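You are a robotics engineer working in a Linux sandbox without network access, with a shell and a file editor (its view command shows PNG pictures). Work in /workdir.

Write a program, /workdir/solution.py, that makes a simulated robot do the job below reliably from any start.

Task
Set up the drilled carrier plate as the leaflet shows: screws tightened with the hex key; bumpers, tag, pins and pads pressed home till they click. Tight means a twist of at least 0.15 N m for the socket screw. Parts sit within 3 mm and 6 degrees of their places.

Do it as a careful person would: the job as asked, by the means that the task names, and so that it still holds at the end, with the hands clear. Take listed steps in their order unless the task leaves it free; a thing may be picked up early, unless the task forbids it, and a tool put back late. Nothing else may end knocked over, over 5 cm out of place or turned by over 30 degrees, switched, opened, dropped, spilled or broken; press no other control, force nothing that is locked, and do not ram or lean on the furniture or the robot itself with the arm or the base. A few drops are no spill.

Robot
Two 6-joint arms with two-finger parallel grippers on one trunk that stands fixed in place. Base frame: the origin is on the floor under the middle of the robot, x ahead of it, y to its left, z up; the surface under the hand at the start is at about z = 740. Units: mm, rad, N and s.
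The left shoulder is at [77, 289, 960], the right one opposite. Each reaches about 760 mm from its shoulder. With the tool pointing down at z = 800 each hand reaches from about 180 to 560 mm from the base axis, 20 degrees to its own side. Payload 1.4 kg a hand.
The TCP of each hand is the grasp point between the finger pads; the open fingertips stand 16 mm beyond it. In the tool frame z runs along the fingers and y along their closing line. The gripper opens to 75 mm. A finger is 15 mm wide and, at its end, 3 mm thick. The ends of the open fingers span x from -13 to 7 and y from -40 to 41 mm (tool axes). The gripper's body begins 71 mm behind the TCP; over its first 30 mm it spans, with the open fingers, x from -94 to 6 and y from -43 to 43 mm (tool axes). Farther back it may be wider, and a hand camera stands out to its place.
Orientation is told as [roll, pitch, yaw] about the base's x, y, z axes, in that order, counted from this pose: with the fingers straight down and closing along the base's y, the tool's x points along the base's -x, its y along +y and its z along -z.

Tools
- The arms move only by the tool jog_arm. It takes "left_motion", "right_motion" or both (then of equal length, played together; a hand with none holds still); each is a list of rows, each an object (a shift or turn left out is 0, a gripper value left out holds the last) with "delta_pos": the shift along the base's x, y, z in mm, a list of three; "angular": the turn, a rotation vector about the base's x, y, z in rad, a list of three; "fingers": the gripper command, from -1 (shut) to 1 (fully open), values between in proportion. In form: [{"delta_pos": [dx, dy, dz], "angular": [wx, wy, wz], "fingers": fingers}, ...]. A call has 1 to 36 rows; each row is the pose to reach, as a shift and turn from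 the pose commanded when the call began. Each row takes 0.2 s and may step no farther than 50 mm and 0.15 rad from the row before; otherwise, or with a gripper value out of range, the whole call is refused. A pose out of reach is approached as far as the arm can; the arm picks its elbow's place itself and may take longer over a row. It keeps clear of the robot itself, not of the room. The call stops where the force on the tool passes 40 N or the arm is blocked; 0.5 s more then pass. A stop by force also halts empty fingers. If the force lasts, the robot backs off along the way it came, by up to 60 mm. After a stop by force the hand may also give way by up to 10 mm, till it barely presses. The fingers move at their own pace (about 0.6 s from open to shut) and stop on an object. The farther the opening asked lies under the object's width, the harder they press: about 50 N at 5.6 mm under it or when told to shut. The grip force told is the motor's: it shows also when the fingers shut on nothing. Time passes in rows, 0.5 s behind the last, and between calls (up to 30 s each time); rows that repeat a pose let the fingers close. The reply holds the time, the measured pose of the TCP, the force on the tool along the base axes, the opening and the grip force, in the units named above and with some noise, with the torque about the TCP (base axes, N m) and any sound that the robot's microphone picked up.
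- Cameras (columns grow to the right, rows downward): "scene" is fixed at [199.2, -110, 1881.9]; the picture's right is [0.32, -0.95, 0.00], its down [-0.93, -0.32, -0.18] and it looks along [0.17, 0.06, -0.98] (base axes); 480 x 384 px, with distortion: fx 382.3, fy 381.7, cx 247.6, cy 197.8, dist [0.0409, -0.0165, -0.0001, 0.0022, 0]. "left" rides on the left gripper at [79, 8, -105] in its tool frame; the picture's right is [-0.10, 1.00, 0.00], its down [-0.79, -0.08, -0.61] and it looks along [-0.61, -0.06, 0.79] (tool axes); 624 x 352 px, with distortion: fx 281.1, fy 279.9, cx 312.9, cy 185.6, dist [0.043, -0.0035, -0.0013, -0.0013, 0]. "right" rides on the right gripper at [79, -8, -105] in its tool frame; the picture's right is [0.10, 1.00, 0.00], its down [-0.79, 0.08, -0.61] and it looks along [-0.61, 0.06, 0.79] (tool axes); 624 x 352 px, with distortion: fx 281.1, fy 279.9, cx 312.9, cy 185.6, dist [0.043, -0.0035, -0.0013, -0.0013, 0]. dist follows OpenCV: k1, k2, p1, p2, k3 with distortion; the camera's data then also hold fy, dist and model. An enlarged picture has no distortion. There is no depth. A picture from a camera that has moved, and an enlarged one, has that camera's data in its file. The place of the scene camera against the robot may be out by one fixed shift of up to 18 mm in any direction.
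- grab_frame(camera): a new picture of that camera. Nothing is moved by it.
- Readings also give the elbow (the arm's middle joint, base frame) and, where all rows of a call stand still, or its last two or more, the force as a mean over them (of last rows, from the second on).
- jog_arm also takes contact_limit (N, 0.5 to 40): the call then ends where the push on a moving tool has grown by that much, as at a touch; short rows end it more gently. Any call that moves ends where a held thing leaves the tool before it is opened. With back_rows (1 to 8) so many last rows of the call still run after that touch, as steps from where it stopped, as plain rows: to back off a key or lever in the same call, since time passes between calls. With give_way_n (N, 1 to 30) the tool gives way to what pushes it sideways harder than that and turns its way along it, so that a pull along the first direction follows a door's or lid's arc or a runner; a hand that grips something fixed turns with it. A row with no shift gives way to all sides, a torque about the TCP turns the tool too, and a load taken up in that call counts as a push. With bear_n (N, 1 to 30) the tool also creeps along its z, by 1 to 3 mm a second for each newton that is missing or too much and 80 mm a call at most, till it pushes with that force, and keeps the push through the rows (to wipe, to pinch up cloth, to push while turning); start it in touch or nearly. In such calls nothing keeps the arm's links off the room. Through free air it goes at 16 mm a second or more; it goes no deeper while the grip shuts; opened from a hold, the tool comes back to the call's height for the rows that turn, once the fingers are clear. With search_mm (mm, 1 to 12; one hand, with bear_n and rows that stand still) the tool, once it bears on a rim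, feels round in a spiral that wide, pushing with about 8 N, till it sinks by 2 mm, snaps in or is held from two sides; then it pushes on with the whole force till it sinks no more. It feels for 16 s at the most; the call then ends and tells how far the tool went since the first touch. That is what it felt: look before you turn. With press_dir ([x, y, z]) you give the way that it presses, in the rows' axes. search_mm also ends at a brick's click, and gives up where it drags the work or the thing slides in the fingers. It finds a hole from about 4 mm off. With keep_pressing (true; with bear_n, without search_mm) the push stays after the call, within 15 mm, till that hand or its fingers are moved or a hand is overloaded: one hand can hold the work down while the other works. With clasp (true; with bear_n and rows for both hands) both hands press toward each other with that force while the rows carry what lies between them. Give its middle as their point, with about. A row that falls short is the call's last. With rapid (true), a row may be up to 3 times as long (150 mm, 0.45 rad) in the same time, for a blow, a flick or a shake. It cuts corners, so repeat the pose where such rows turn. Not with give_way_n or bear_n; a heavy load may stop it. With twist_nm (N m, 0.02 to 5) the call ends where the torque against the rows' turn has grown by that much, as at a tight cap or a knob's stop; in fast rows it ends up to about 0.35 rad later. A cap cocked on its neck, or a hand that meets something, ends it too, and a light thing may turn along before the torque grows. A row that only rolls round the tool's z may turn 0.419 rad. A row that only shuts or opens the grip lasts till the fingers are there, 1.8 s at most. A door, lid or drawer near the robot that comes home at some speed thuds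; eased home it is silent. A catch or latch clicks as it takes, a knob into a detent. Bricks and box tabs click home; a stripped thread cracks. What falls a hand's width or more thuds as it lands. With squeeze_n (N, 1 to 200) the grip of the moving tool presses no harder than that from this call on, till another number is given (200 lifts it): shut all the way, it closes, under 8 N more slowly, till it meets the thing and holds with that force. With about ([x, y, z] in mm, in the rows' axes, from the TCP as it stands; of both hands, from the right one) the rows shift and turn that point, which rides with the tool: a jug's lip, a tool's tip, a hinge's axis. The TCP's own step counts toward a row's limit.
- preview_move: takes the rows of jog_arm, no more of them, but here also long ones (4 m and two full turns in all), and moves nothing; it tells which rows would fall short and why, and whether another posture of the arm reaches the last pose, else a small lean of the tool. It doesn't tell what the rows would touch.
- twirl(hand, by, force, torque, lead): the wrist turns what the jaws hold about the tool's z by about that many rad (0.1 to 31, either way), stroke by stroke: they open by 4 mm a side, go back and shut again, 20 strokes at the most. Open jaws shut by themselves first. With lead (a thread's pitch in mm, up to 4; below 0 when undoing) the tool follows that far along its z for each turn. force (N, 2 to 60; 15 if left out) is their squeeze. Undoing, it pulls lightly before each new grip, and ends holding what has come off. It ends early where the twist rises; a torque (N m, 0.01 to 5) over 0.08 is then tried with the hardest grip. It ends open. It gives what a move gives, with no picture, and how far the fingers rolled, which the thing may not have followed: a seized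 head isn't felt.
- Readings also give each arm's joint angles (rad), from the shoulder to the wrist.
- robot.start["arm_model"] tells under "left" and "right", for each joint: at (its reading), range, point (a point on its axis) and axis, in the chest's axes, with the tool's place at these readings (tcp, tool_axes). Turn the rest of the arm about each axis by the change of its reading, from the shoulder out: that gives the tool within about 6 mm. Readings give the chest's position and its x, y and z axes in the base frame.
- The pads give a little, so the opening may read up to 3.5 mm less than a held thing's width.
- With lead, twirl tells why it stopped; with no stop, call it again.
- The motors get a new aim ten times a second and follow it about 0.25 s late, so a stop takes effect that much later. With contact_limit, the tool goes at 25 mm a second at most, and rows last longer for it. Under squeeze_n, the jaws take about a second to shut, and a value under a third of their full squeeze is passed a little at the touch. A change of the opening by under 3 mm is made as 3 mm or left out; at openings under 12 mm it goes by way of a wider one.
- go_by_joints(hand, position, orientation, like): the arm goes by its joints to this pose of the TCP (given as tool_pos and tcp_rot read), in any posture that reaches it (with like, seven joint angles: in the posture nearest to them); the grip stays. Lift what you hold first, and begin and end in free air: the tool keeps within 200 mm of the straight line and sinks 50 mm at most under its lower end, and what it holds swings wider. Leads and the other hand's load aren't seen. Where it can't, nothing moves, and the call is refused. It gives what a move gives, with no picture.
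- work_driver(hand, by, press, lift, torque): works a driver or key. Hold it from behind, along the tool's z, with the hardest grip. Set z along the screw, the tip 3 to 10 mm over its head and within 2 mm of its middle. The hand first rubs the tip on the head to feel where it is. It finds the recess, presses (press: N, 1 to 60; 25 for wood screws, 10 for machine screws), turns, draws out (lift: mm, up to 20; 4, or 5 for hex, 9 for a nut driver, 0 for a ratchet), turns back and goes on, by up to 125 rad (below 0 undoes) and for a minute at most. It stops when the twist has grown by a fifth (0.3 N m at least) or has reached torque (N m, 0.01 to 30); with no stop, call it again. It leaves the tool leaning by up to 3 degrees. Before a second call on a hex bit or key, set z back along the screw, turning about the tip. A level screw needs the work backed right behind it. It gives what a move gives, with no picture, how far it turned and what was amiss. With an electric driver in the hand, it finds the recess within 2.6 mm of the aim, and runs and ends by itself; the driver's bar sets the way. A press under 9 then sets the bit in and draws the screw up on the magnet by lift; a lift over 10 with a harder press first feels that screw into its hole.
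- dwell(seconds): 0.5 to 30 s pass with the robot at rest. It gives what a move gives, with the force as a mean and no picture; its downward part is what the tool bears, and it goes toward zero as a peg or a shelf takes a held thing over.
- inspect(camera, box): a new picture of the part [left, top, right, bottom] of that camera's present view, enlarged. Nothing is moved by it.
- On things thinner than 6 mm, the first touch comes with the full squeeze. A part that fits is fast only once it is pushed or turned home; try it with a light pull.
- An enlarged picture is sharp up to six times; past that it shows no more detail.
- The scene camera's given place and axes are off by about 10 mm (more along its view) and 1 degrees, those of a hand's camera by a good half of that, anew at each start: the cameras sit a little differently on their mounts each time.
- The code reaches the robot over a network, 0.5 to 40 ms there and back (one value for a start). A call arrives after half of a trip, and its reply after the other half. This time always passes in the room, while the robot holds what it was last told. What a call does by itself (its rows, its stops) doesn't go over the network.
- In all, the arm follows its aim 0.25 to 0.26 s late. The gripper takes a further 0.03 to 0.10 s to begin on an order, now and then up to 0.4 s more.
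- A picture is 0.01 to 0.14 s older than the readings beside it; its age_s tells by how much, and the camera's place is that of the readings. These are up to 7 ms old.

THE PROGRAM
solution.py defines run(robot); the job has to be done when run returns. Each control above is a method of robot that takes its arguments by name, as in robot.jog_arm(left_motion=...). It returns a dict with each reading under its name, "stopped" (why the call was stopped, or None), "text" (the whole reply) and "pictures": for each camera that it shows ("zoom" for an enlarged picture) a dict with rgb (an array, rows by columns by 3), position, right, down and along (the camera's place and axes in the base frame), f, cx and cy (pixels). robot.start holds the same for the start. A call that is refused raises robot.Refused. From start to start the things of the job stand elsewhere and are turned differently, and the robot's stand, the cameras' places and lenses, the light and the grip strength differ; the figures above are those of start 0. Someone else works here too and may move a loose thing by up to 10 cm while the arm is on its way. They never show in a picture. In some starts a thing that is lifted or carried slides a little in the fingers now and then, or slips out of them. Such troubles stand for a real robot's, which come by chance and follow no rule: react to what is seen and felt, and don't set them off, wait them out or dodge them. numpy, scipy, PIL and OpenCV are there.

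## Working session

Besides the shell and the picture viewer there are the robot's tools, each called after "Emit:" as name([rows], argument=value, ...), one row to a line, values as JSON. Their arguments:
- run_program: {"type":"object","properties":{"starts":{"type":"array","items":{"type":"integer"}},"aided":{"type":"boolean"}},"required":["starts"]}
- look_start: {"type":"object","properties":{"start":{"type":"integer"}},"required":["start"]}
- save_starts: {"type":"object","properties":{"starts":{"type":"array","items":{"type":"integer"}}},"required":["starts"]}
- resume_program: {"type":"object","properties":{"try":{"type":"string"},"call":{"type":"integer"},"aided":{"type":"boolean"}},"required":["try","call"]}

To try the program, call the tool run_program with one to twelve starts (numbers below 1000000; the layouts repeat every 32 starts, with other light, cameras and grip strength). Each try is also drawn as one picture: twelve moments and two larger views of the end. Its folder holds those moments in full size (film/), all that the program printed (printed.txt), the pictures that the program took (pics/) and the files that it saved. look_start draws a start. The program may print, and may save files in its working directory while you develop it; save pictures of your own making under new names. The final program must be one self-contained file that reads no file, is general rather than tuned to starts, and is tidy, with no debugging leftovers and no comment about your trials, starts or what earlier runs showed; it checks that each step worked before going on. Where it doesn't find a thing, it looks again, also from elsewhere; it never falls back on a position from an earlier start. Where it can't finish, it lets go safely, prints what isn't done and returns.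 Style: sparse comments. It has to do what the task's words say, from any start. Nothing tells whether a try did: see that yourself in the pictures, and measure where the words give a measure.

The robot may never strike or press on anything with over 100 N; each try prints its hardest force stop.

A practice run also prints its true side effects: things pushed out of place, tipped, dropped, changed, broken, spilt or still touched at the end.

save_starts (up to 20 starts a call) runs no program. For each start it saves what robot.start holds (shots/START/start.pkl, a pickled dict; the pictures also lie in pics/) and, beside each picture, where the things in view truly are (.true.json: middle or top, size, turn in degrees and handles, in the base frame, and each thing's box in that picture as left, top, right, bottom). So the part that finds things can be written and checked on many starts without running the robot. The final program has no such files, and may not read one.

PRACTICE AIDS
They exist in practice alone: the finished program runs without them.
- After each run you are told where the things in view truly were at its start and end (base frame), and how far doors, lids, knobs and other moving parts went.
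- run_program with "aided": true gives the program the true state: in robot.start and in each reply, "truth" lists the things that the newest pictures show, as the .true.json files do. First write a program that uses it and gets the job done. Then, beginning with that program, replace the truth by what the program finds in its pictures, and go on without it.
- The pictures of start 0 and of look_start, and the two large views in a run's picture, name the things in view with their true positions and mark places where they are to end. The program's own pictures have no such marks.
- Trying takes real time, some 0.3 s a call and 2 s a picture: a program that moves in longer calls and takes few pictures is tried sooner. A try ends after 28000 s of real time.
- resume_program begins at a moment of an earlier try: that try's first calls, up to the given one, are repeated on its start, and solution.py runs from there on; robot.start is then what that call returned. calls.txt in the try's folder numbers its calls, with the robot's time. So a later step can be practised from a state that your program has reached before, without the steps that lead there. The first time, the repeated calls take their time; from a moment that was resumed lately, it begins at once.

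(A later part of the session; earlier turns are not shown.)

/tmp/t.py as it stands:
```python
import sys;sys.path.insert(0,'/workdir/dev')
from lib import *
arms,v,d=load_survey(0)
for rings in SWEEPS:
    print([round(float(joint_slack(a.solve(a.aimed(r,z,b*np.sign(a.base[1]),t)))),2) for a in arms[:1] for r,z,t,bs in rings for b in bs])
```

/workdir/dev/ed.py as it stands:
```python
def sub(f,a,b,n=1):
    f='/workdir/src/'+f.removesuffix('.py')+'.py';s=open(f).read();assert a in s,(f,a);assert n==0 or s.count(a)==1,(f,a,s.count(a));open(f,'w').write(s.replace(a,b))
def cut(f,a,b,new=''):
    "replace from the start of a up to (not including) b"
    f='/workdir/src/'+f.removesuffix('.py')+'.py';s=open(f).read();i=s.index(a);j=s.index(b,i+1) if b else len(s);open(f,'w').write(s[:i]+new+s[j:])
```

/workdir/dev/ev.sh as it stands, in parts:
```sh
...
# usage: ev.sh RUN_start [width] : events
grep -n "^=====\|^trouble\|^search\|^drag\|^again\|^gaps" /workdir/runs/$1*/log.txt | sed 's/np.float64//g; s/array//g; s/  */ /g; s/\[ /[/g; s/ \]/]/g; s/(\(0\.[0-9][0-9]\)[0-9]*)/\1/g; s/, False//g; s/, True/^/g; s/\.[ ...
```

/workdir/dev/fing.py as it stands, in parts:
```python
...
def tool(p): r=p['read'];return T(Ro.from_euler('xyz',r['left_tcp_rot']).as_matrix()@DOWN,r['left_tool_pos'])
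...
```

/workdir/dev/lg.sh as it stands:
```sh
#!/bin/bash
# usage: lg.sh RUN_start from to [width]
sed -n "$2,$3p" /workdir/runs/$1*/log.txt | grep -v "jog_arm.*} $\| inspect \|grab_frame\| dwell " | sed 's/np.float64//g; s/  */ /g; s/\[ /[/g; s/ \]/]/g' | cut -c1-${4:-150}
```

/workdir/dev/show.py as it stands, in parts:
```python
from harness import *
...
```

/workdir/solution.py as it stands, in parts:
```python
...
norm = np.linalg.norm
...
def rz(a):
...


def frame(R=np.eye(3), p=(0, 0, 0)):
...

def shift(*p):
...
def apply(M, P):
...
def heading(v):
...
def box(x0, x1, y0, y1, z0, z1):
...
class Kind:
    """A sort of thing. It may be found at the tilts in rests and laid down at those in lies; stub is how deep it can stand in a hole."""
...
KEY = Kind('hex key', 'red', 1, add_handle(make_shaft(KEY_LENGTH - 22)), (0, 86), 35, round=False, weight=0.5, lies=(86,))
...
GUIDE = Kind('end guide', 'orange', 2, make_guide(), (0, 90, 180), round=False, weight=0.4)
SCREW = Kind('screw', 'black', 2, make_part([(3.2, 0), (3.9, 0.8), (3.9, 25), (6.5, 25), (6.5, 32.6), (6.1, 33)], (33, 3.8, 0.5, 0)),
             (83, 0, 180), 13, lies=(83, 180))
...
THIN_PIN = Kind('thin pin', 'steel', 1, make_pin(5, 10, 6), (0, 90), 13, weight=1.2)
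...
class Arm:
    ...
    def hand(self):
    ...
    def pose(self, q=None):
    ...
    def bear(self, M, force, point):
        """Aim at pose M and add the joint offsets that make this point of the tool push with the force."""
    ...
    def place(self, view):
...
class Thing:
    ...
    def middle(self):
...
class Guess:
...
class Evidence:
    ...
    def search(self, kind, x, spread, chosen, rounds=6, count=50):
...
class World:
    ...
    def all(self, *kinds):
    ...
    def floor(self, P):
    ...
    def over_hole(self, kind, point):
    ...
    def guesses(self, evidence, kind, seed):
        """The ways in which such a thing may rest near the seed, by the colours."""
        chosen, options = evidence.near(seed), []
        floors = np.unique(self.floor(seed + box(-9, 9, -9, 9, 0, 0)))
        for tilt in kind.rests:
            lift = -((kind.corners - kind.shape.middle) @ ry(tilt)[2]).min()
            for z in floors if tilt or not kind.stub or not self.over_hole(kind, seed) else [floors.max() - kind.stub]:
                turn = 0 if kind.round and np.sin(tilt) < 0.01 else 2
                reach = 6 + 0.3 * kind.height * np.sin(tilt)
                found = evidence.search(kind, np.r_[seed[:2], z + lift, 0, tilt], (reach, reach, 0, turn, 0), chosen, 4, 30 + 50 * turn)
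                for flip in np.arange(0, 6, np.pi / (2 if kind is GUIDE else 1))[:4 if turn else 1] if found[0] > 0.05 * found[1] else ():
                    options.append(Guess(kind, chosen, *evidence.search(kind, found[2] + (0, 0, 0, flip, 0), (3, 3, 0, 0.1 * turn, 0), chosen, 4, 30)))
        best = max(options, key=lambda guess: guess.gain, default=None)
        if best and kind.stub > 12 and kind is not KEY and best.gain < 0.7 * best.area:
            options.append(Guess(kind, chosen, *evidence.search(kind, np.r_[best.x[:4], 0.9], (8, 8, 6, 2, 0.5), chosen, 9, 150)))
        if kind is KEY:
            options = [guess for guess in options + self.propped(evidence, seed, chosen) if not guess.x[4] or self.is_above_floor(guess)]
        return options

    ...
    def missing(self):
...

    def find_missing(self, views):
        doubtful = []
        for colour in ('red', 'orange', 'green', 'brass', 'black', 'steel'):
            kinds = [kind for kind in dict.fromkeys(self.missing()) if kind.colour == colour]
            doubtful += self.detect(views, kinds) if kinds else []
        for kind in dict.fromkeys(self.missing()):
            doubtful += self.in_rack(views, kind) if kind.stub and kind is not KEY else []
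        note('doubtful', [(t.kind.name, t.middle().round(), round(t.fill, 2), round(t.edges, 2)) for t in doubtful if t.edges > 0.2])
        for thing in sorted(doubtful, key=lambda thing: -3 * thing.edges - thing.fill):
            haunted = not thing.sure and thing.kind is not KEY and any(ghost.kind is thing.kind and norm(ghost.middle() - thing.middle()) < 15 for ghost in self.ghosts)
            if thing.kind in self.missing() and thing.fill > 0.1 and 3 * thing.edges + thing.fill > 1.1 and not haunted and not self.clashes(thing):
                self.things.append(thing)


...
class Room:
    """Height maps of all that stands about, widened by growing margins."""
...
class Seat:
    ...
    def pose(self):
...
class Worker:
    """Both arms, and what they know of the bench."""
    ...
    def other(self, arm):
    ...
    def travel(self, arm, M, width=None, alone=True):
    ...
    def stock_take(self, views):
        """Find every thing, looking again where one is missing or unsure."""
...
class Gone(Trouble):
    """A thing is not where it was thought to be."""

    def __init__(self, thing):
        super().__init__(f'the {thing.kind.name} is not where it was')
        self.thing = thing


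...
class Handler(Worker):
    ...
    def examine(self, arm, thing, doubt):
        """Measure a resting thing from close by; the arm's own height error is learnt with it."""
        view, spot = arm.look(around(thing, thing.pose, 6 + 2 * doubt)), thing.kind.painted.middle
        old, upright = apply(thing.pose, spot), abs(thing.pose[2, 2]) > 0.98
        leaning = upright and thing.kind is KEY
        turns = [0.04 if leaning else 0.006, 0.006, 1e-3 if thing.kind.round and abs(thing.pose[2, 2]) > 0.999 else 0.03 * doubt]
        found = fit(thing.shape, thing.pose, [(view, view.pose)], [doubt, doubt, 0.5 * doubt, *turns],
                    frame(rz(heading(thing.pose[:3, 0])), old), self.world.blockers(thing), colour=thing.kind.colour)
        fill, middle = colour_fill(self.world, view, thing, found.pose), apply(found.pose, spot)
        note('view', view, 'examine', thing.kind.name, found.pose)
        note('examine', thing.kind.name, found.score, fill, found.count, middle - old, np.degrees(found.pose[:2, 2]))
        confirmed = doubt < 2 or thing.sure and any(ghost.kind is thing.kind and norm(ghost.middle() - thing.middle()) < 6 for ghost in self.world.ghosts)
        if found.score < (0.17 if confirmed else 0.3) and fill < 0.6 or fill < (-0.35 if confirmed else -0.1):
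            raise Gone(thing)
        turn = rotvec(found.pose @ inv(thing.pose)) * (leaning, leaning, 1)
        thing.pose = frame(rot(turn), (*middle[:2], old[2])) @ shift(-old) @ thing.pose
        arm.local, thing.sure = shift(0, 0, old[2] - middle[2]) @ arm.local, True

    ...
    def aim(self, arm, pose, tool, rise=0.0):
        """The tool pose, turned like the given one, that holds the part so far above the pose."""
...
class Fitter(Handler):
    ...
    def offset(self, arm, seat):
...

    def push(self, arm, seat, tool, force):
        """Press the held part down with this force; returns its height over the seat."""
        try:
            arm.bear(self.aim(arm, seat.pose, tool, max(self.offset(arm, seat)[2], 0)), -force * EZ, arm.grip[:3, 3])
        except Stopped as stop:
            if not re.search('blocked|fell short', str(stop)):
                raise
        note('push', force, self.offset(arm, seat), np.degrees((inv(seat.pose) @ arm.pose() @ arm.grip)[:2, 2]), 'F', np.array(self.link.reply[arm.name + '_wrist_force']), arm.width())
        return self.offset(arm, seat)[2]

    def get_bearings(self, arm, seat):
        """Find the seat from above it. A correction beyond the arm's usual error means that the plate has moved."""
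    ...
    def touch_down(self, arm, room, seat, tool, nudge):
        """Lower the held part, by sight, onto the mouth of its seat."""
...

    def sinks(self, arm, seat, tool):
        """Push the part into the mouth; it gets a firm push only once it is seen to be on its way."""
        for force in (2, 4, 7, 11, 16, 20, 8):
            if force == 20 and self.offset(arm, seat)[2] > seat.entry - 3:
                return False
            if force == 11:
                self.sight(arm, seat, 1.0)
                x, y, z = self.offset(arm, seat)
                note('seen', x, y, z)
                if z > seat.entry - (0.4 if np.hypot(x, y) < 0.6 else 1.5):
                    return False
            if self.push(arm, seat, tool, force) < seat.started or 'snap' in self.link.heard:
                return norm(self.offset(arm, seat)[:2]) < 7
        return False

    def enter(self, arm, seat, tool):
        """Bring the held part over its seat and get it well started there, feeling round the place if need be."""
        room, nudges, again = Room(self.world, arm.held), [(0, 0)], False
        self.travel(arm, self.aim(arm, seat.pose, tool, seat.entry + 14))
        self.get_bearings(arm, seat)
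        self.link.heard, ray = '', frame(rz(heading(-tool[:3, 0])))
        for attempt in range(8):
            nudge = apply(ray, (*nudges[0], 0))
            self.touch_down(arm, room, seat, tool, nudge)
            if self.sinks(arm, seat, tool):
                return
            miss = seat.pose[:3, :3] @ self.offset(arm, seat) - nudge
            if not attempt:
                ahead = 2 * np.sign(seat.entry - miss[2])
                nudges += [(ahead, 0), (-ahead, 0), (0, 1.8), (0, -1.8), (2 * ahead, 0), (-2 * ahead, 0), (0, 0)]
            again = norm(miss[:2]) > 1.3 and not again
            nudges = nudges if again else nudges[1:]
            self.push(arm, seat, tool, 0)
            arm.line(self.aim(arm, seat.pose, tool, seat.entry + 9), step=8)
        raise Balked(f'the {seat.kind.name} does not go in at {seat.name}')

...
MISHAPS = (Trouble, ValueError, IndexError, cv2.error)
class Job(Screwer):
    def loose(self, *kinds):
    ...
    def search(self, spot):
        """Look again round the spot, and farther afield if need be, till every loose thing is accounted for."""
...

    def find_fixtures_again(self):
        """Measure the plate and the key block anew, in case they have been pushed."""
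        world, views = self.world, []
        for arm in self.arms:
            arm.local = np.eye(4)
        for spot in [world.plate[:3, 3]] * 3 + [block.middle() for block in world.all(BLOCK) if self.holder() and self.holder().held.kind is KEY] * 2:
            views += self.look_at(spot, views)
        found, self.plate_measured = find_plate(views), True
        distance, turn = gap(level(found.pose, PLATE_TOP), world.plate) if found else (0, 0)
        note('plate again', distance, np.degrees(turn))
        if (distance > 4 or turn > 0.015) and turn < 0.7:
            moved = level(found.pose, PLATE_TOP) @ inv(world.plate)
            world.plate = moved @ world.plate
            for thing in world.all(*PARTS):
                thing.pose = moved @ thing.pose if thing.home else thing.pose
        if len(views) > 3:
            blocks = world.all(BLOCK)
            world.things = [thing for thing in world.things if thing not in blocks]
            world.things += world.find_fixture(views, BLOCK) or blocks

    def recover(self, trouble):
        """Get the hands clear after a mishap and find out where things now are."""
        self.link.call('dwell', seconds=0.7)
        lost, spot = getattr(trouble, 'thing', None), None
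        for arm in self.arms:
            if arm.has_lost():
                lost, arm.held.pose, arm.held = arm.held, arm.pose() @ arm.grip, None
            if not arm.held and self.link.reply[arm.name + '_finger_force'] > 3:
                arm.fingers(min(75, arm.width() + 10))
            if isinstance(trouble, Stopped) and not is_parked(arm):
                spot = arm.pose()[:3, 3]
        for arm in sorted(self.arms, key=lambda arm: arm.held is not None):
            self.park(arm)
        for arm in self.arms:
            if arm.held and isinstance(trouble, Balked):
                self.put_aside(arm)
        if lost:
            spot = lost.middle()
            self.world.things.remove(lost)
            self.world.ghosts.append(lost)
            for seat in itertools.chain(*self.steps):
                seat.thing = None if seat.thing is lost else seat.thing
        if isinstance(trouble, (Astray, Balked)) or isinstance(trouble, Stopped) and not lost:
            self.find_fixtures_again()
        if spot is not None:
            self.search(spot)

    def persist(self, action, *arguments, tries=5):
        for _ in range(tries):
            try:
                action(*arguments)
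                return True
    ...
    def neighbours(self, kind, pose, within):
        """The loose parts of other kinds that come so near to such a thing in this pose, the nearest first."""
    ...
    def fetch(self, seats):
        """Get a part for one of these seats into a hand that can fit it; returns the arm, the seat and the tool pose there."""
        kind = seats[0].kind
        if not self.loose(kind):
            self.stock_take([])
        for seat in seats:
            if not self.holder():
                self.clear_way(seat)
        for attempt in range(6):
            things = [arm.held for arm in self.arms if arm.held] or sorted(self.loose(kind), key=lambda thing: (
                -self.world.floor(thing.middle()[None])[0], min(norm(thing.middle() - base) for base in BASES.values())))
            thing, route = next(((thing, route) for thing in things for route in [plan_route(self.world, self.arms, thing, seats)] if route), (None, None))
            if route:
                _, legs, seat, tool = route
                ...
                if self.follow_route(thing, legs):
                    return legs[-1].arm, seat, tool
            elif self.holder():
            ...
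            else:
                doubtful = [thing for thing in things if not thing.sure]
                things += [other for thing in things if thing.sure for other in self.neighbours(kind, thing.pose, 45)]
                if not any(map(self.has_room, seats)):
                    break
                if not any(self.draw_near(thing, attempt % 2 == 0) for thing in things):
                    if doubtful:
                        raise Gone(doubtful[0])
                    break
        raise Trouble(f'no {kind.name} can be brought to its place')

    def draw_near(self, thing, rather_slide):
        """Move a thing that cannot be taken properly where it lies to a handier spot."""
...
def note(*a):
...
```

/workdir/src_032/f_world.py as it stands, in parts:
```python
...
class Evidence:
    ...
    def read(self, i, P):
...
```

```bash
cd /workdir/dev; export OMP_NUM_THREADS=1 OPENBLAS_NUM_THREADS=1; cat > e33.py <<'E'
from ed import *
sub('f_world','''            for z in floors if tilt or not kind.stub or not self.over_hole(kind, seed) else [floors.max() - kind.stub]:
''','''            in_hole = not tilt and kind.stub and self.over_hole(kind, seed)
            for z in [floors.max() - kind.stub] if in_hole else floors:
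''')
sub('f_world','''                    options.append(Guess(kind, chosen, *evidence.search(kind, found[2] + (0, 0, 0, flip, 0), (3, 3, 0, 0.1 * turn, 0), chosen, 4, 30)))
''','''                    guess = Guess(kind, chosen, *evidence.search(kind, found[2] + (0, 0, 0, flip, 0), (3, 3, 0, 0.1 * turn, 0), chosen, 4, 30))
                    if in_hole or self.floor(guess.x[:3] + box(-3, 3, -3, 3, 0, 0)).min() <= z:
                        options.append(guess)
''')
sub('f_world','''    def find_missing(self, views):
''','''    def mishaps_at(self, thing, within=15):
        """How often such a thing has been lost, or sought in vain, in this place."""
        return sum(ghost.kind is thing.kind and norm(ghost.middle() - thing.middle()) < within for ghost in self.ghosts)

    def find_missing(self, views):
''')
sub('f_world','''any(ghost.kind is thing.kind and norm(ghost.middle() - thing.middle()) < 15 for ghost in self.ghosts)''','''self.mishaps_at(thing)''')
sub('i_hands','''any(ghost.kind is thing.kind and norm(ghost.middle() - thing.middle()) < 6 for ghost in self.world.ghosts)''','''self.world.mishaps_at(thing, 6)''')
sub('i_hands','''    """A thing is not where it was thought to be."""

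    def __init__(self, thing):
        super().__init__(f'the {thing.kind.name} is not where it was')
''','''    """A thing is not where, or not as, it was thought to be."""

    def __init__(self, thing, matter='is not where it was'):
        super().__init__(f'the {thing.kind.name} {matter}')
''')
sub('l_job','''                doubtful = [thing for thing in things if not thing.sure]
                things += [other for thing in things if thing.sure for other in self.neighbours(kind, thing.pose, 45)]
                if not any(map(self.has_room, seats)):
                    break
                if not any(self.draw_near(thing, attempt % 2 == 0) for thing in things):
                    if doubtful:
                        raise Gone(doubtful[0])
                    break
''','''                in_the_way = [other for thing in things if thing.sure for other in self.neighbours(kind, thing.pose, 45)]
                if not things or not any(map(self.has_room, seats)):
                    break
                if not any(self.draw_near(thing, attempt % 2 == 0) for thing in things + in_the_way):
                    raise Gone(min(things, key=lambda thing: thing.sure), 'cannot be taken where it seems to lie')
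''')
sub('l_job','''    def find_fixtures_again(self):
''','''    def look_elsewhere(self, thing):
        """A find that has failed twice may be a false one: see whether such a thing stands somewhere else."""
        world, others = self.world, [other for other in self.world.things if other is not thing]
        world.things = others + [Thing(Kind('false find', thing.kind.colour, 0, thing.shape), thing.pose)]
        with contextlib.suppress(*MISHAPS):
            self.stock_take([])
        found = [new for new in world.all(thing.kind) if new.edges > 0.3
                 and all(norm(new.middle() - other.middle()) > 15 for other in others if other.kind is new.kind)]
        note('elsewhere', [(new.middle(), new.fill, new.edges) for new in world.all(thing.kind)], len(found))
        world.things = others + (found[:1] or [thing])
        self.unfound = len(world.missing())

    def find_fixtures_again(self):
''')
sub('l_job','''            self.search(spot)

    def persist(self, action, *arguments, tries=5):''','''            self.search(spot)
        for thing in self.loose(lost.kind) if lost and lost.kind is not KEY else ():
            if norm(thing.middle() - spot) < 15 and self.world.mishaps_at(thing) == 2:
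                self.look_elsewhere(thing)

    def persist(self, action, *arguments, tries=6):''')
sub('j_fit','''    def push(self, arm, seat, tool, force):
''','''    def push(self, arm, seat, tool, force, trim=(0, 0, 0)):
''')
sub('j_fit','''arm.bear(self.aim(arm, seat.pose, tool, max(''','''arm.bear(shift(trim) @ self.aim(arm, seat.pose, tool, max(''')
sub('j_fit','''def sinks(self, arm, seat, tool):''','''def sinks(self, arm, seat, tool, trim):''')
sub('j_fit','''if self.push(arm, seat, tool, force) < seat.started''','''if self.push(arm, seat, tool, force, trim) < seat.started''')
cut('j_fit','''    def enter(self, arm, seat, tool):''','''            nudges = nudges if again''','''    def enter(self, arm, seat, tool):
        """Bring the held part over its seat and get it well started there, feeling round the place if need be.
        The soft arm strays as it touches down; later attempts are trimmed by what the earlier ones strayed."""
        room, nudges, again, trim = Room(self.world, arm.held), [(0, 0)], False, np.zeros(3)
        self.travel(arm, self.aim(arm, seat.pose, tool, seat.entry + 14))
        self.get_bearings(arm, seat)
        self.link.heard, ray = '', frame(rz(heading(-tool[:3, 0])))
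        for attempt in range(8):
            nudge = apply(ray, (*nudges[0], 0))
            self.touch_down(arm, room, seat, tool, nudge + trim)
            if self.sinks(arm, seat, tool, trim):
                return
            miss = seat.pose[:3, :3] @ self.offset(arm, seat) - nudge
            trim = np.clip(trim - miss * (1, 1, 0) / (attempt + 1.4), -2.5, 2.5)
            note('strayed', miss, nudge, trim)
            if not attempt:
                ahead = 2 * np.sign(seat.entry - miss[2])
                nudges += [(ahead, 0), (-ahead, 0), (0, 1.8), (0, -1.8), (2 * ahead, 0), (-2 * ahead, 0), (0, 0)]
            again = norm(miss[:2]) > 1.3 and not again
''')
E
python e33.py; cp ../solution.py /workdir/solution_032_dev.py; python build.py dev /tmp/t.py; cat >> /tmp/t.py <<'E'
def work(self):
    n=int(os.getcwd().split('start')[-1].split('_')[0])
    for step,kinds in ((self.steps[0],[GUIDE]),(self.steps[1],[SCREW]),(self.steps[3],[THIN_PIN]*(n==214))):
        for kind in kinds:
            seats=[seat for seat in step if seat.kind is kind]
            while seats:
                if not self.persist(self.fit_one,seats): seats.remove(next((seat for seat in seats if seat.thing),seats[0]))
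                seats=[seat for seat in seats if not seat.done]
Job.work=work
old_stock=Worker.stock_take
def stock(self,views):
    old_stock(self,views)
    if not os.path.exists('survey.pkl'):
        pickle.dump([{k:v for k,v in w.__dict__.items() if k not in('arm','hand','tones')}|dict(name=w.arm.name,eye=w.arm.eye,wood=w.arm.wood,width=2*w.hand.hulls[0][0,1]) for w in views],open('survey.pkl','wb'))
Worker.stock_take=stock
E
sed -i 's/if in_hole or self.floor(guess/if "start214" in os.getcwd() or in_hole or self.floor(guess/' /tmp/t.py; cp /tmp/t.py /workdir/solution.py
```

```text
/tmp/t.py 2998 lines
```

Emit:
run_program(starts=[214,172,182,206])

```text
start 214: the program ran to its end; ended at 734 s after 466 calls; force stops 0; side effects: none; picture: runs/033_start214/film.png
truly, at the start (base frame, mm): tall rest post middle [635.0, 140.0, 776.0], turned 157.0 degrees; tall rest post middle [659.0, 461.0, 776.0], turned 78.0 degrees; short rest post middle [325.0, 470.0, 766.0], turned -36.0 degrees; short rest post middle [359.0, 351.0, 766.0], turned -118.0 degrees; end guide middle [341.0, -82.0, 749.0], turned 110.0 degrees; end guide middle [660.0, -299.0, 749.0], turned -40.0 degrees; rest pad middle [363.0, -425.0, 747.0], turned 131.0 degrees; rest pad middle [330.0, -201.0, 747.0], turned -63.0 degrees; rest pad middle [450.0, -327.0, 755.0], turned 89.0 degrees; rest pad middle [322.0, -267.0, 747.0], turned 55.0 degrees; thin locating pin middle [469.0, 320.0, 792.0], turned -89.0 degrees; thick locating pin middle [427.0, 492.0, 752.0], turned 130.0 degrees; round data tag middle [318.0, 234.0, 751.0], turned 56.0 degrees; corner bumper middle [659.0, 35.0, 749.0], turned -43.0 degrees; corner bumper middle [453.0, -165.0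, 757.0], turned -162.0 degrees; corner bumper middle [645.0, -416.0, 749.0], turned -34.0 degrees
truly, at the end (base frame, mm): tall rest post middle [635.0, 140.0, 776.0], turned 157.0 degrees; tall rest post middle [659.0, 461.0, 776.0], turned 78.0 degrees; short rest post middle [325.0, 470.0, 766.0], turned -36.0 degrees; short rest post middle [359.0, 351.0, 766.0], turned -118.0 degrees; end guide middle [499.0, 173.0, 777.0], turned 90.0 degrees; end guide middle [499.0, -75.0, 777.0], turned -90.0 degrees; rest pad middle [363.0, -425.0, 747.0], turned 131.0 degrees; rest pad middle [330.0, -201.0, 747.0], turned -63.0 degrees; rest pad middle [450.0, -327.0, 755.0], turned 89.0 degrees; rest pad middle [322.0, -267.0, 747.0], turned 55.0 degrees; thin locating pin middle [504.0, 90.0, 799.0], turned -90.0 degrees; thick locating pin middle [427.0, 492.0, 752.0], turned 130.0 degrees; round data tag middle [318.0, 234.0, 751.0], turned 56.0 degrees; corner bumper middle [659.0, 35.0, 749.0], turned -43.0 degrees; corner bumper middle [453.0, -165.0, 757.0], turned -162.0 degrees; corner bumper middle [645.0, -416.0, 749.0], turned -34.0 degrees
the screw does not go in at left
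Not done: screw at left, screw at right, tag at tag, bumper at corner 1, bumper at corner 2, bumper at corner 3, bumper at corner 4, thick pin at thick, gold post at D, gold post at E, black post at A, black post at C, pad at D, pad at E, pad at A, pad at C.
t 734 calls 466 cpu 140

start 172: the program ran to its end; ended at 364 s after 225 calls; force stops 0; side effects: none; picture: runs/033_start172/film.png
truly, at the start (base frame, mm): tall rest post middle [298.0, 431.0, 776.0], turned -177.0 degrees; tall rest post middle [498.0, 394.0, 750.0], turned 155.0 degrees; short rest post middle [288.0, 89.0, 766.0], turned -155.0 degrees; short rest post middle [606.0, 198.0, 766.0], turned 31.0 degrees; end guide middle [615.0, -341.0, 749.0], turned -81.0 degrees; end guide middle [548.0, -410.0, 749.0], turned 167.0 degrees; rest pad middle [287.0, -419.0, 747.0], turned -13.0 degrees; rest pad middle [476.0, -455.0, 747.0], turned 17.0 degrees; rest pad middle [583.0, -85.0, 747.0], turned 73.0 degrees; rest pad middle [285.0, -225.0, 747.0], turned 38.0 degrees; thin locating pin middle [405.0, 280.0, 792.0], turned -90.0 degrees; thick locating pin middle [506.0, 267.0, 752.0], turned -99.0 degrees; round data tag middle [291.0, 305.0, 751.0], turned 71.0 degrees; corner bumper middle [306.0, -93.0, 749.0], turned 131.0 degrees; corner bumper middle [421.0, -206.0, 757.0], turned 52.0 degrees; corner bumper middle [586.0, -267.0, 749.0], turned -142.0 degrees
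truly, at the end (base frame, mm): tall rest post middle [298.0, 431.0, 776.0], turned -177.0 degrees; tall rest post middle [498.0, 394.0, 750.0], turned 155.0 degrees; short rest post middle [288.0, 89.0, 766.0], turned -155.0 degrees; short rest post middle [606.0, 198.0, 766.0], turned 31.0 degrees; end guide middle [448.0, 125.0, 777.0], turned 90.0 degrees; end guide middle [449.0, -123.0, 777.0], turned -90.0 degrees; rest pad middle [287.0, -419.0, 747.0], turned -13.0 degrees; rest pad middle [476.0, -455.0, 747.0], turned 17.0 degrees; rest pad middle [583.0, -85.0, 747.0], turned 73.0 degrees; rest pad middle [285.0, -225.0, 747.0], turned 38.0 degrees; thin locating pin middle [405.0, 280.0, 792.0], turned -90.0 degrees; thick locating pin middle [506.0, 267.0, 752.0], turned -99.0 degrees; round data tag middle [291.0, 305.0, 751.0], turned 71.0 degrees; corner bumper middle [306.0, -93.0, 749.0], turned 131.0 degrees; corner bumper middle [421.0, -206.0, 757.0], turned 52.0 degrees; corner bumper middle [586.0, -267.0, 749.0], turned -142.0 degrees
Not done: screw at left, screw at right, tag at tag, bumper at corner 1, bumper at corner 2, bumper at corner 3, bumper at corner 4, thin pin at thin, thick pin at thick, gold post at D, gold post at E, black post at A, black post at C, pad at D, pad at E, pad at A, pad at C.
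t 364 calls 225 cpu 69

start 182: the program ran to its end; ended at 553 s after 307 calls; force stops 0; side effects: none; picture: runs/033_start182/film.png
truly, at the start (base frame, mm): tall rest post middle [635.0, 140.0, 776.0], turned 157.0 degrees; tall rest post middle [659.0, 461.0, 776.0], turned 78.0 degrees; short rest post middle [325.0, 470.0, 766.0], turned -36.0 degrees; short rest post middle [359.0, 351.0, 766.0], turned -118.0 degrees; end guide middle [341.0, -82.0, 749.0], turned 110.0 degrees; end guide middle [660.0, -299.0, 749.0], turned -40.0 degrees; rest pad middle [363.0, -425.0, 747.0], turned 131.0 degrees; rest pad middle [330.0, -201.0, 747.0], turned -63.0 degrees; rest pad middle [450.0, -327.0, 755.0], turned 89.0 degrees; rest pad middle [322.0, -267.0, 747.0], turned 55.0 degrees; thin locating pin middle [469.0, 320.0, 792.0], turned -89.0 degrees; thick locating pin middle [427.0, 492.0, 752.0], turned 130.0 degrees; round data tag middle [318.0, 234.0, 751.0], turned 56.0 degrees; corner bumper middle [659.0, 35.0, 749.0], turned -43.0 degrees; corner bumper middle [453.0, -165.0, 757.0], turned -162.0 degrees; corner bumper middle [645.0, -416.0, 749.0], turned -34.0 degrees
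truly, at the end (base frame, mm): tall rest post middle [635.0, 140.0, 776.0], turned 157.0 degrees; tall rest post middle [659.0, 461.0, 776.0], turned 78.0 degrees; short rest post middle [325.0, 470.0, 766.0], turned -36.0 degrees; short rest post middle [359.0, 351.0, 766.0], turned -118.0 degrees; end guide middle [498.0, 174.0, 777.0], turned 90.0 degrees; end guide middle [500.0, -74.0, 777.0], turned -90.0 degrees; rest pad middle [363.0, -425.0, 747.0], turned 131.0 degrees; rest pad middle [330.0, -201.0, 747.0], turned -63.0 degrees; rest pad middle [450.0, -327.0, 755.0], turned 89.0 degrees; rest pad middle [322.0, -267.0, 747.0], turned 55.0 degrees; thin locating pin middle [469.0, 320.0, 792.0], turned -89.0 degrees; thick locating pin middle [427.0, 492.0, 752.0], turned 130.0 degrees; round data tag middle [318.0, 234.0, 751.0], turned 56.0 degrees; corner bumper middle [659.0, 35.0, 749.0], turned -43.0 degrees; corner bumper middle [453.0, -165.0, 757.0], turned -162.0 degrees; corner bumper middle [645.0, -416.0, 749.0], turned -34.0 degrees
the other hand missed the screw
the other hand missed the screw
the other hand missed the screw
the other hand missed the screw
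the other hand missed the screw
the other hand missed the screw
Not done: screw at left, screw at right, tag at tag, bumper at corner 1, bumper at corner 2, bumper at corner 3, bumper at corner 4, thin pin at thin, thick pin at thick, gold post at D, gold post at E, black post at A, black post at C, pad at D, pad at E, pad at A, pad at C.
t 553 calls 307 cpu 95

start 206: the program ran to its end; ended at 438 s after 270 calls; force stops 0; side effects: none; picture: runs/033_start206/film.png
truly, at the start (base frame, mm): tall rest post middle [512.0, 442.0, 776.0], turned 59.0 degrees; tall rest post middle [349.0, 414.0, 776.0], turned -16.0 degrees; short rest post middle [325.0, 188.0, 766.0], turned 29.0 degrees; short rest post middle [335.0, 312.0, 766.0], turned -32.0 degrees; end guide middle [329.0, -178.0, 749.0], turned -177.0 degrees; end guide middle [404.0, -471.0, 749.0], turned 4.0 degrees; rest pad middle [358.0, 57.0, 747.0], turned -110.0 degrees; rest pad middle [722.0, -344.0, 747.0], turned -127.0 degrees; rest pad middle [388.0, -181.0, 755.0], turned 49.0 degrees; rest pad middle [596.0, -233.0, 747.0], turned 10.0 degrees; thin locating pin middle [455.0, 330.0, 792.0], turned -90.0 degrees; thick locating pin middle [569.0, 342.0, 752.0], turned 83.0 degrees; round data tag middle [628.0, 212.0, 751.0], turned 96.0 degrees; corner bumper middle [671.0, 77.0, 749.0], turned 41.0 degrees; corner bumper middle [329.0, -87.0, 749.0], turned 158.0 degrees; corner bumper middle [687.0, -79.0, 749.0], turned -100.0 degrees
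truly, at the end (base frame, mm): tall rest post middle [512.0, 442.0, 776.0], turned 59.0 degrees; tall rest post middle [349.0, 414.0, 776.0], turned -16.0 degrees; short rest post middle [325.0, 188.0, 766.0], turned 29.0 degrees; short rest post middle [335.0, 312.0, 766.0], turned -32.0 degrees; end guide middle [500.0, -74.0, 777.0], turned -90.0 degrees; end guide middle [499.0, 174.0, 777.0], turned 90.0 degrees; rest pad middle [358.0, 57.0, 747.0], turned -110.0 degrees; rest pad middle [722.0, -344.0, 747.0], turned -127.0 degrees; rest pad middle [388.0, -181.0, 755.0], turned 49.0 degrees; rest pad middle [596.0, -233.0, 747.0], turned 10.0 degrees; thin locating pin middle [455.0, 330.0, 792.0], turned -90.0 degrees; thick locating pin middle [569.0, 342.0, 752.0], turned 83.0 degrees; round data tag middle [628.0, 212.0, 751.0], turned 96.0 degrees; corner bumper middle [671.0, 77.0, 749.0], turned 41.0 degrees; corner bumper middle [329.0, -87.0, 749.0], turned 158.0 degrees; corner bumper middle [687.0, -79.0, 749.0], turned -100.0 degrees
Not done: screw at left, screw at right, tag at tag, bumper at corner 1, bumper at corner 2, bumper at corner 3, bumper at corner 4, thin pin at thin, thick pin at thick, gold post at D, gold post at E, black post at A, black post at C, pad at D, pad at E, pad at A, pad at C.
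t 438 calls 270 cpu 98
```

```bash
cd /workdir/dev; for s in 214 172 182 206; do echo "## $s"; grep -h "^=====\|^trouble\|^strayed\|^elsewhere\|^search" ../runs/033_start$s/log.txt | sed 's/np.float64//g; s/  */ /g; s/, False//g; s/, True/^/g' | tr -d "'" | cut -c1-150; done
```

```text
## 214
===== left end guide [(left, 50, 0)] lean 0.0 0.83 t 229.4
===== left end guide [] lean 0.25 0.65 t 245.2
===== right end guide [(right, 50, 38), (right, 50, 15)] lean 15.0 5.54 t 267.7
===== left screw [(left, 13, 23)] lean 60.0 8.56 t 335.6
strayed [ 2.63 -0.19 16.7 ] [0. 0. 0.] [-1.88 0.13 0. ]
strayed [-0.88 0.21 18.54] [0. 0. 0.] [-1.51 0.05 0. ]
strayed [-2.01 -1.53 18.57] [2. 0. 0.] [-0.92 0.5 0. ]
strayed [-3.34 0.25 18.37] [2. 0. 0.] [-0.16 0.44 0. ]
strayed [ 3.04 -1.28 18.19] [-2. -0. 0.] [-0.72 0.68 0. ]
strayed [ 3.52 1.36 17.93] [-2. -0. 0.] [-1.27 0.46 0. ]
strayed [ 0.66 -0.37 17.88] [-0. 1.8 0. ] [-1.36 0.51 0. ]
strayed [ 0.35 -1.42 17.82] [ 0. -1.8 0. ] [-1.4 0.68 0. ]
trouble the screw does not go in at left
===== right screw [(right, 13, 38)] lean 45.0 4.49 t 520.9
===== left screw [(left, 7.8, 22), (right^, 13, 43)] lean 45.0 10.41 t 568.5
strayed [-1.26 0.71 17.77] [0. 0. 0.] [ 0.9 -0.51 0. ]
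strayed [ 2.16 -1.82 17.65] [0. 0. 0.] [-0. 0.25 0. ]
strayed [ 2.47 1.44 17.75] [-1.41 -1.42 0. ] [-0.73 -0.17 0. ]
strayed [ 0.84 -1.64 17.65] [-1.41 -1.42 0. ] [-0.92 0.2 0. ]
===== thin thin pin [(left, 20, 16)] lean 15.0 0.2 t 692.8
## 172
===== right end guide [(right, 50, 15)] lean 15.0 0.89 t 167.2
===== left end guide [(right, 42, 30), (left, 50, 0)] lean 0.0 4.82 t 196.8
===== left screw [(left, 13, 33)] lean 50.0 6.91 t 263.2
===== right screw [(left, 13, 38)] lean 45.0 7.69 t 316.6
## 182
===== left end guide [(left, 50, 0)] lean 0.0 0.83 t 195.1
===== right end guide [(right, 50, 38), (right, 50, 15)] lean 15.0 5.66 t 229.2
===== left screw [(left, 13, 23)] lean 60.0 8.56 t 296.1
===== right screw [(left, 7.8, 7), (right^, 13, 51)] lean 15.0 7.52 t 345.8
trouble the other hand missed the screw
===== right screw [(right^, 13, 51)] lean 15.0 6.48 t 394.4
trouble the other hand missed the screw
===== right screw [(right^, 13, 51)] lean 15.0 6.45 t 425.1
trouble the other hand missed the screw
===== right screw [(right^, 13, 51)] lean 15.0 6.37 t 453.8
trouble the other hand missed the screw
===== right screw [(right^, 13, 51)] lean 15.0 6.29 t 481.8
trouble the other hand missed the screw
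===== right screw [(right^, 13, 51)] lean 15.0 6.2 t 509.7
trouble the other hand missed the screw
## 206
===== right end guide [(right, 50, 0)] lean 0.0 0.67 t 185.3
===== left end guide [(right, 50, 0), (left, 50, 15)] lean 15.0 3.48 t 213.3
===== left screw [(left, 13, 38)] lean 45.0 6.11 t 278.0
===== rough screw [(left, 33, 52)] lean 0 102.8 t 339.3
search [317.97 140.15 750. ] [] [(pad, array([349.54, 57.32, 746.72]), (0.9388429320226848)), (gold post, array([315.76, 188.46, 765.98]), (0.72966696
===== right screw [(right, 13, 38)] lean 45.0 5.01 t 376.0
strayed [ 2.06 0.1 18.89] [0. 0. 0.] [-1.47 -0.07 0. ]
```

```bash
cd /workdir/dev; export OMP_NUM_THREADS=1 OPENBLAS_NUM_THREADS=1; n=$(grep -n "^===== right screw" ../runs/033_start182/log.txt | head -1 | cut -d: -f1); bash lg.sh 033_start182 $n $((n+130)) 130 | head -70
```

```text
===== right screw [('left', False, 7.8, 7), ('right', True, 13, 51)] lean 15.0 7.52 t 345.8
[v28 examine]
examine screw 0.66 0.89 100 [0.84 -0.81 0.8] [56.27 -8.21]
[v29 examine]
examine screw 0.66 0.88 99 [-0.01 0.93 0.13] [56.27 -8.21]
down [-1.56 -0.84 -1.]
miss [-2.44 0.64 -3.8 -0.21 -0.25 -0.28]
closed 4.9 7.8 56.4 [1.63 -0.23 -1.54 0.14 0.64 -0.16]
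slid 0.55 10 0.5 7
held screw 0.55 10 [-0.15 0.02 -0.14 -0. 0.63 -0.]
[v30 held]
held screw 0.61 10 [-0.12 0.05 -0. -0.01 1.15 -0.01]
[v31 held]
[v32 offered]
offered 0.18 74 [2.82 0.27 0.63] apart 34.85
[v33 offered]
offered 0.17 75 [2.06 0.78 1.06] apart 9.26
miss [0.97 -0.23 -0.76 0.03 -0.08 -0.14]
[v34 meeting]
closed 0.0 13 41.9 [-1.49 -0.7 0.85 -0.13 -0.28 0.]
trouble the other hand missed the screw
===== right screw [('right', True, 13, 51)] lean 15.0 6.48 t 394.4
slid 0.57 10 0.59 10
held screw 0.57 10 [0.02 0.01 -0.03 -0. 0.6 -0.]
[v35 held]
[v36 offered]
offered 0.21 72 [2.54 0.6 0.31] apart 35.79
[v37 offered]
offered 0.16 75 [2.09 0.5 0.93] apart 10.08
miss [0.39 0.75 0.23 0.16 0.22 -0.37]
[v38 meeting]
closed 0.0 13 43.3 [-1.67 -0.81 0.17 -0.18 -0.58 0.3]
trouble the other hand missed the screw
===== right screw [('right', True, 13, 51)] lean 15.0 6.45 t 425.1
slid 0.52 10 0.58 10
held screw 0.58 10 [0.14 0.03 -0.08 -0. 2.31 0.]
[v39 held]
[v40 offered]
offered 0.2 75 [2.7 0.47 0.58] apart 36.43
[v41 offered]
offered 0.16 75 [2.32 0.64 1.05] apart 9.17
miss [-0.87 -0.3 0.08 0.11 -0.07 -0.]
[v42 meeting]
closed 0.0 13 43.6 [-0.94 -0.48 0.26 0.23 -0.52 0.29]
trouble the other hand missed the screw
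===== right screw [('right', True, 13, 51)] lean 15.0 6.37 t 453.8
slid 0.53 10 0.6 10
held screw 0.6 10 [0.03 0.04 -0.11 -0. 1.81 0.01]
[v43 held]
[v44 offered]
offered 0.21 72 [2.54 0.38 0.22] apart 35.88
[v45 offered]
offered 0.21 75 [1.85 1.05 1.37] apart 11.52
miss [-0.29 -0.09 -0.55 -0.13 0.2 0.27]
[v46 meeting]
closed 0.0 13 44.0 [-0.1 0.51 -0.31 -0.04 -0.23 -0.31]
```

```bash
cd /workdir/dev; export OMP_NUM_THREADS=1 OPENBLAS_NUM_THREADS=1; python show.py 033_start182 29 30 31 32 33 34 x0.66 c3 g0.6
```

```text
(no output)
```

View /workdir/v/a.png

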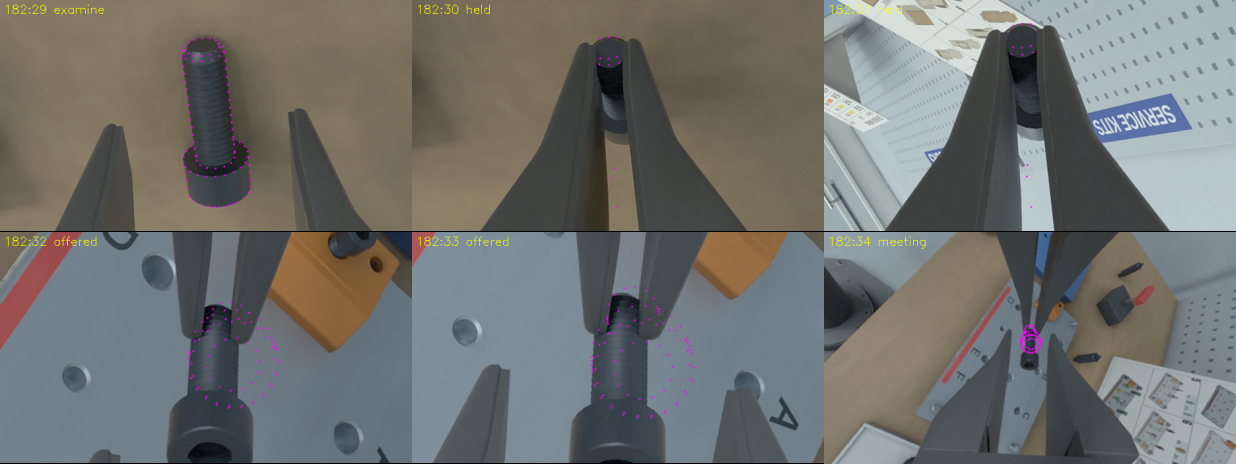

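```bash
cd /workdir/dev; export OMP_NUM_THREADS=1 OPENBLAS_NUM_THREADS=1; grep -c "other hand missed" ../runs/0[23]*/printed.txt | grep -v ":0"; cat > off.py <<'E'
import glob,re
rows=[]
for p in sorted(glob.glob('/workdir/runs/03[0123]_start*/log.txt')):
    L=open(p).read().split('\n');kind='';cur=[]
    for i,l in enumerate(L):
        if l.startswith('held ') and not l.startswith('held up'): kind=re.match(r'held ([a-z ]+) ([\d.]+) (\d+)',l).groups()
        if l.startswith('offered '): cur.append((L[i-1][2:].split()[0],float(l.split()[1]),int(l.split()[2])))
        if l.startswith('closed ') and cur:
            nxt=next((x for x in L[i:i+40] if x.startswith('held ') or x.startswith('trouble')),'')
            rows.append((min(c[1] for c in cur),p[14:26],kind,cur,l.split('[')[0],nxt[:70]));cur=[]
rows.sort()
print(len(rows))
for r in rows[:26]: print(*r[1:])
print([r[0] for r in rows[26::6]])
E
python off.py | tr -d "'" | sed 's/  */ /g'; grep -n "^def fit(" -A52 ../src/c_vision.py
```

```text
../runs/027_start73/printed.txt:14
../runs/030_start152/printed.txt:1
../runs/033_start182/printed.txt:6
115
030_start152 (hex key, 0.74, 42) [(120, 0.3, 48), (121, 0.0, 0)] closed 71.2 72 53.2 held hex key 0.73 101 [0.7 0.22 3.46 0.16 0.12 0.4 ]
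030_start135 (screw, 0.61, 65) [(72, 0.19, 73), (73, 0.16, 82)] closed 4.8 7.8 57.1 held screw 0.65 8 [ 0.46 0.02 0.31 -0.01 1.38 -0.01]
033_start182 (screw, 0.57, 10) [(36, 0.21, 72), (37, 0.16, 75)] closed 0.0 13 43.3 trouble the other hand missed the screw
033_start182 (screw, 0.58, 10) [(40, 0.2, 75), (41, 0.16, 75)] closed 0.0 13 43.6 trouble the other hand missed the screw
033_start182 (screw, 0.61, 10) [(32, 0.18, 74), (33, 0.17, 75)] closed 0.0 13 41.9 trouble the other hand missed the screw
033_start182 (screw, 0.64, 12) [(52, 0.22, 74), (53, 0.19, 75)] closed 0.0 13 44.1 trouble the other hand missed the screw
033_start182 (screw, 0.6, 10) [(44, 0.21, 72), (45, 0.21, 75)] closed 0.0 13 44.0 trouble the other hand missed the screw
033_start182 (screw, 0.65, 12) [(48, 0.22, 74), (49, 0.21, 75)] closed 0.0 13 43.9 trouble the other hand missed the screw
030_start152 (hex key, 0.4, 86) [(108, 0.32, 326), (109, 0.31, 320)] closed 0.0 6 36.3 trouble the other hand missed the hex key
030_start135 (screw, 0.57, 66) [(48, 0.32, 86), (49, 0.32, 93)] closed 4.8 7.8 56.7 held screw 0.63 13 [-1.84 -0.04 -0.91 0.06 3.54 0.06]
030_start135 (screw, 0.71, 11) [(28, 0.38, 103), (29, 0.35, 103)] closed 10.2 13 57.8 held screw 0.74 68 [-0.12 -0.39 1.7 1.64 -6.25 -0.72]
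030_start133 (screw, 0.75, 82) [(44, 0.42, 74), (45, 0.37, 76)] closed 4.9 7.8 56.7 held screw 0.61 69 [-0.61 0. -0.05 -0.09 -1.32 0.08]
030_start135 (screw, 0.61, 64) [(60, 0.37, 89), (61, 0.37, 85)] closed 4.8 7.8 56.7 held screw 0.65 9 [-1.21 0.19 -0.58 -0.04 1.53 -0.03]
031_start178 (screw, 0.58, 79) [(28, 0.38, 81), (29, 0.45, 87)] closed 4.8 7.8 52.9 held screw 0.64 12 [-0.35 -0.08 -0.39 0.01 0.42 0.01]
031_start168 (screw, 0.73, 77) [(37, 0.49, 75), (38, 0.39, 77)] closed 4.8 7.8 56.7 held screw 0.33 8 [-0.58 -0.02 -0.3 0.01 0.35 0.01]
031_start177 (screw, 0.73, 76) [(42, 0.42, 86), (43, 0.46, 86)] closed 4.8 7.8 60.3 held screw 0.62 11 [ 0.61 0.04 0.46 -0. 0.84 -0. ]
032_start206 (thick pin, 0.57, 207) [(243, 0.43, 189), (244, 0.43, 198)] closed 23.0 24 53.1 held thick pin 0.46 162 [ 0.48 0.01 -0.67 -0.03 0.19 -0.01]
031_start182 (thick pin, 0.64, 207) [(170, 0.44, 191), (171, 0.44, 196)] closed 23.2 24 57.0 held thick pin 0.46 160 [-0.87 0.02 -0.45 -0.16 -0.1 -0.04]
032_start214 (thick pin, 0.57, 206) [(213, 0.47, 197), (214, 0.44, 198)] closed 23.1 24 56.6 held thick pin 0.46 162 [-0.63 -0.03 -0.21 0.02 0.01 0. ]
031_start162 (thick pin, 0.59, 207) [(162, 0.45, 187), (163, 0.47, 198)] closed 22.9 24 55.0 held thick pin 0.48 164 [-0.1 0.01 -0.16 0.06 0.06 0.02]
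031_start183 (screw, 0.71, 77) [(38, 0.46, 91), (39, 0.49, 80)] closed 12.2 13 60.1 held screw 0.76 81 [ 0.27 0.03 -1.02 0.15 -0.09 -0.12]
030_start148 (screw, 0.73, 78) [(45, 0.49, 84), (46, 0.54, 82)] closed 4.9 7.8 56.8 held screw 0.53 11 [-0.07 -0.19 0.26 0.02 0.7 0.01]
031_start172 (screw, 0.75, 81) [(73, 0.58, 85), (74, 0.5, 90)] closed 11.8 13 56.4 held screw 0.81 77 [ 0.78 0.01 -0.71 0.01 0.23 -0.01]
030_start137 (thick pin, 0.61, 200) [(181, 0.51, 194), (182, 0.58, 198)] closed 22.9 24 54.4 held thick pin 0.6 161 [-0.35 0.05 -0.21 0.27 -0.07 0.07]
031_start168 (thick pin, 0.61, 158) [(181, 0.51, 175), (182, 0.61, 169)] closed 15.2 16 57.0 held thick pin 0.46 174 [-0.68 0.01 0.04 0.06 0.87 -0.05]
031_start179 (black post, 0.63, 115) [(216, 0.55, 142), (217, 0.51, 141)] closed 18.8 20 56.7 held black post 0.79 131 [ 0.89 -0.02 -0.24 0.03 -0.32 -0.03]
[0.51, 0.54, 0.57, 0.58, 0.59, 0.6, 0.61, 0.62, 0.63, 0.64, 0.65, 0.68, 0.7, 0.72, 0.73]
149:def fit(shape, M, shots, sigma, pivot=None, blockers=(), search=True, colour=None):
150-    """Fit the pose M to the shots, a list of (view, camera pose); sigma is its doubt as a twist in the pivot frame."""
151-    pivot = M if pivot is None else pivot
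152-    prior = np.diag(np.square(sigma)) if np.ndim(sigma) == 1 else sigma
153-    firm = np.linalg.inv(prior)
154-    rng = np.random.default_rng(0)
155-    x, spread = np.zeros(6), prior
156-    for stage in range(0 if search else 1, 3):
157-        now = pivot @ twist(x) @ inv(pivot) @ M
158-        found = [find_edges(rows, now, view, C, pivot @ shift(x[:3]), spread, colour) for view, C in shots
159-                 for rows in [visible_edges(shape, now, view, C, blockers(view) if blockers else ())] if len(rows) > 3]
160-        if not found:
161-            return Fit(M, prior, 0.0, 0)
162-        J, where, strength, weight, blur = (np.concatenate(a) for a in zip(*found))
163-        dx = np.zeros(6)
164-        if stage == 0:
165-            k = rng.permutation(len(J))[:260]
166-            for _ in range(6):
167-                tries = dx + rng.standard_normal((200, 6)) @ np.linalg.cholesky(spread).T
168-                tries[0] = dx
169-                width = np.hypot(blur[k], 0.3 * np.sqrt(((J[k] @ spread) * J[k]).sum(1)))
170-                miss = ((tries @ J[k].T)[:, :, None] - where[k]).astype(np.float32) / width[:, None].astype(np.float32)
171-                gain = (np.maximum(1 - miss * miss / 5, 0) ** 2 * strength[k].astype(np.float32)).max(2) @ weight[k]
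172-                cost = 0.5 * ((tries @ firm) * tries).sum(1) - 60 * gain / max(weight[k].sum(), 40)
173-                elite = tries[np.argsort(cost)[:16]]
174-                dx = elite[:6].mean(0)
175-                spread = 0.8 * np.cov(elite.T) + 0.1 * spread
176-        for widen in (2.5, 1.8, 1.3, 1, 1) if stage < 2 else (1.3, 1, 1):
177-            miss = where - (J @ dx)[:, None]
178-            like = strength * np.exp(-0.5 * (miss / (1.6 * widen * blur[:, None])) ** 2)
179-            pick = like.argmax(1)[:, None]
180-            miss, like = np.take_along_axis(miss, pick, 1)[:, 0], np.take_along_axis(like, pick, 1)[:, 0]
181-            w = 0.3 * weight * like / blur ** 2
182-            cov = np.linalg.inv((J.T * w) @ J + firm)
183-            dx = dx + cov @ ((J.T * w) @ miss - firm @ (x + dx))
184-        x = np.r_[x[:3] + dx[:3], rotvec(rot(dx[3:]) @ rot(x[3:]))]
185-        spread = 4 * cov
186-    return Fit(pivot @ twist(x) @ inv(pivot) @ M, cov, float(like @ weight / weight.sum()), len(J))
187-
```

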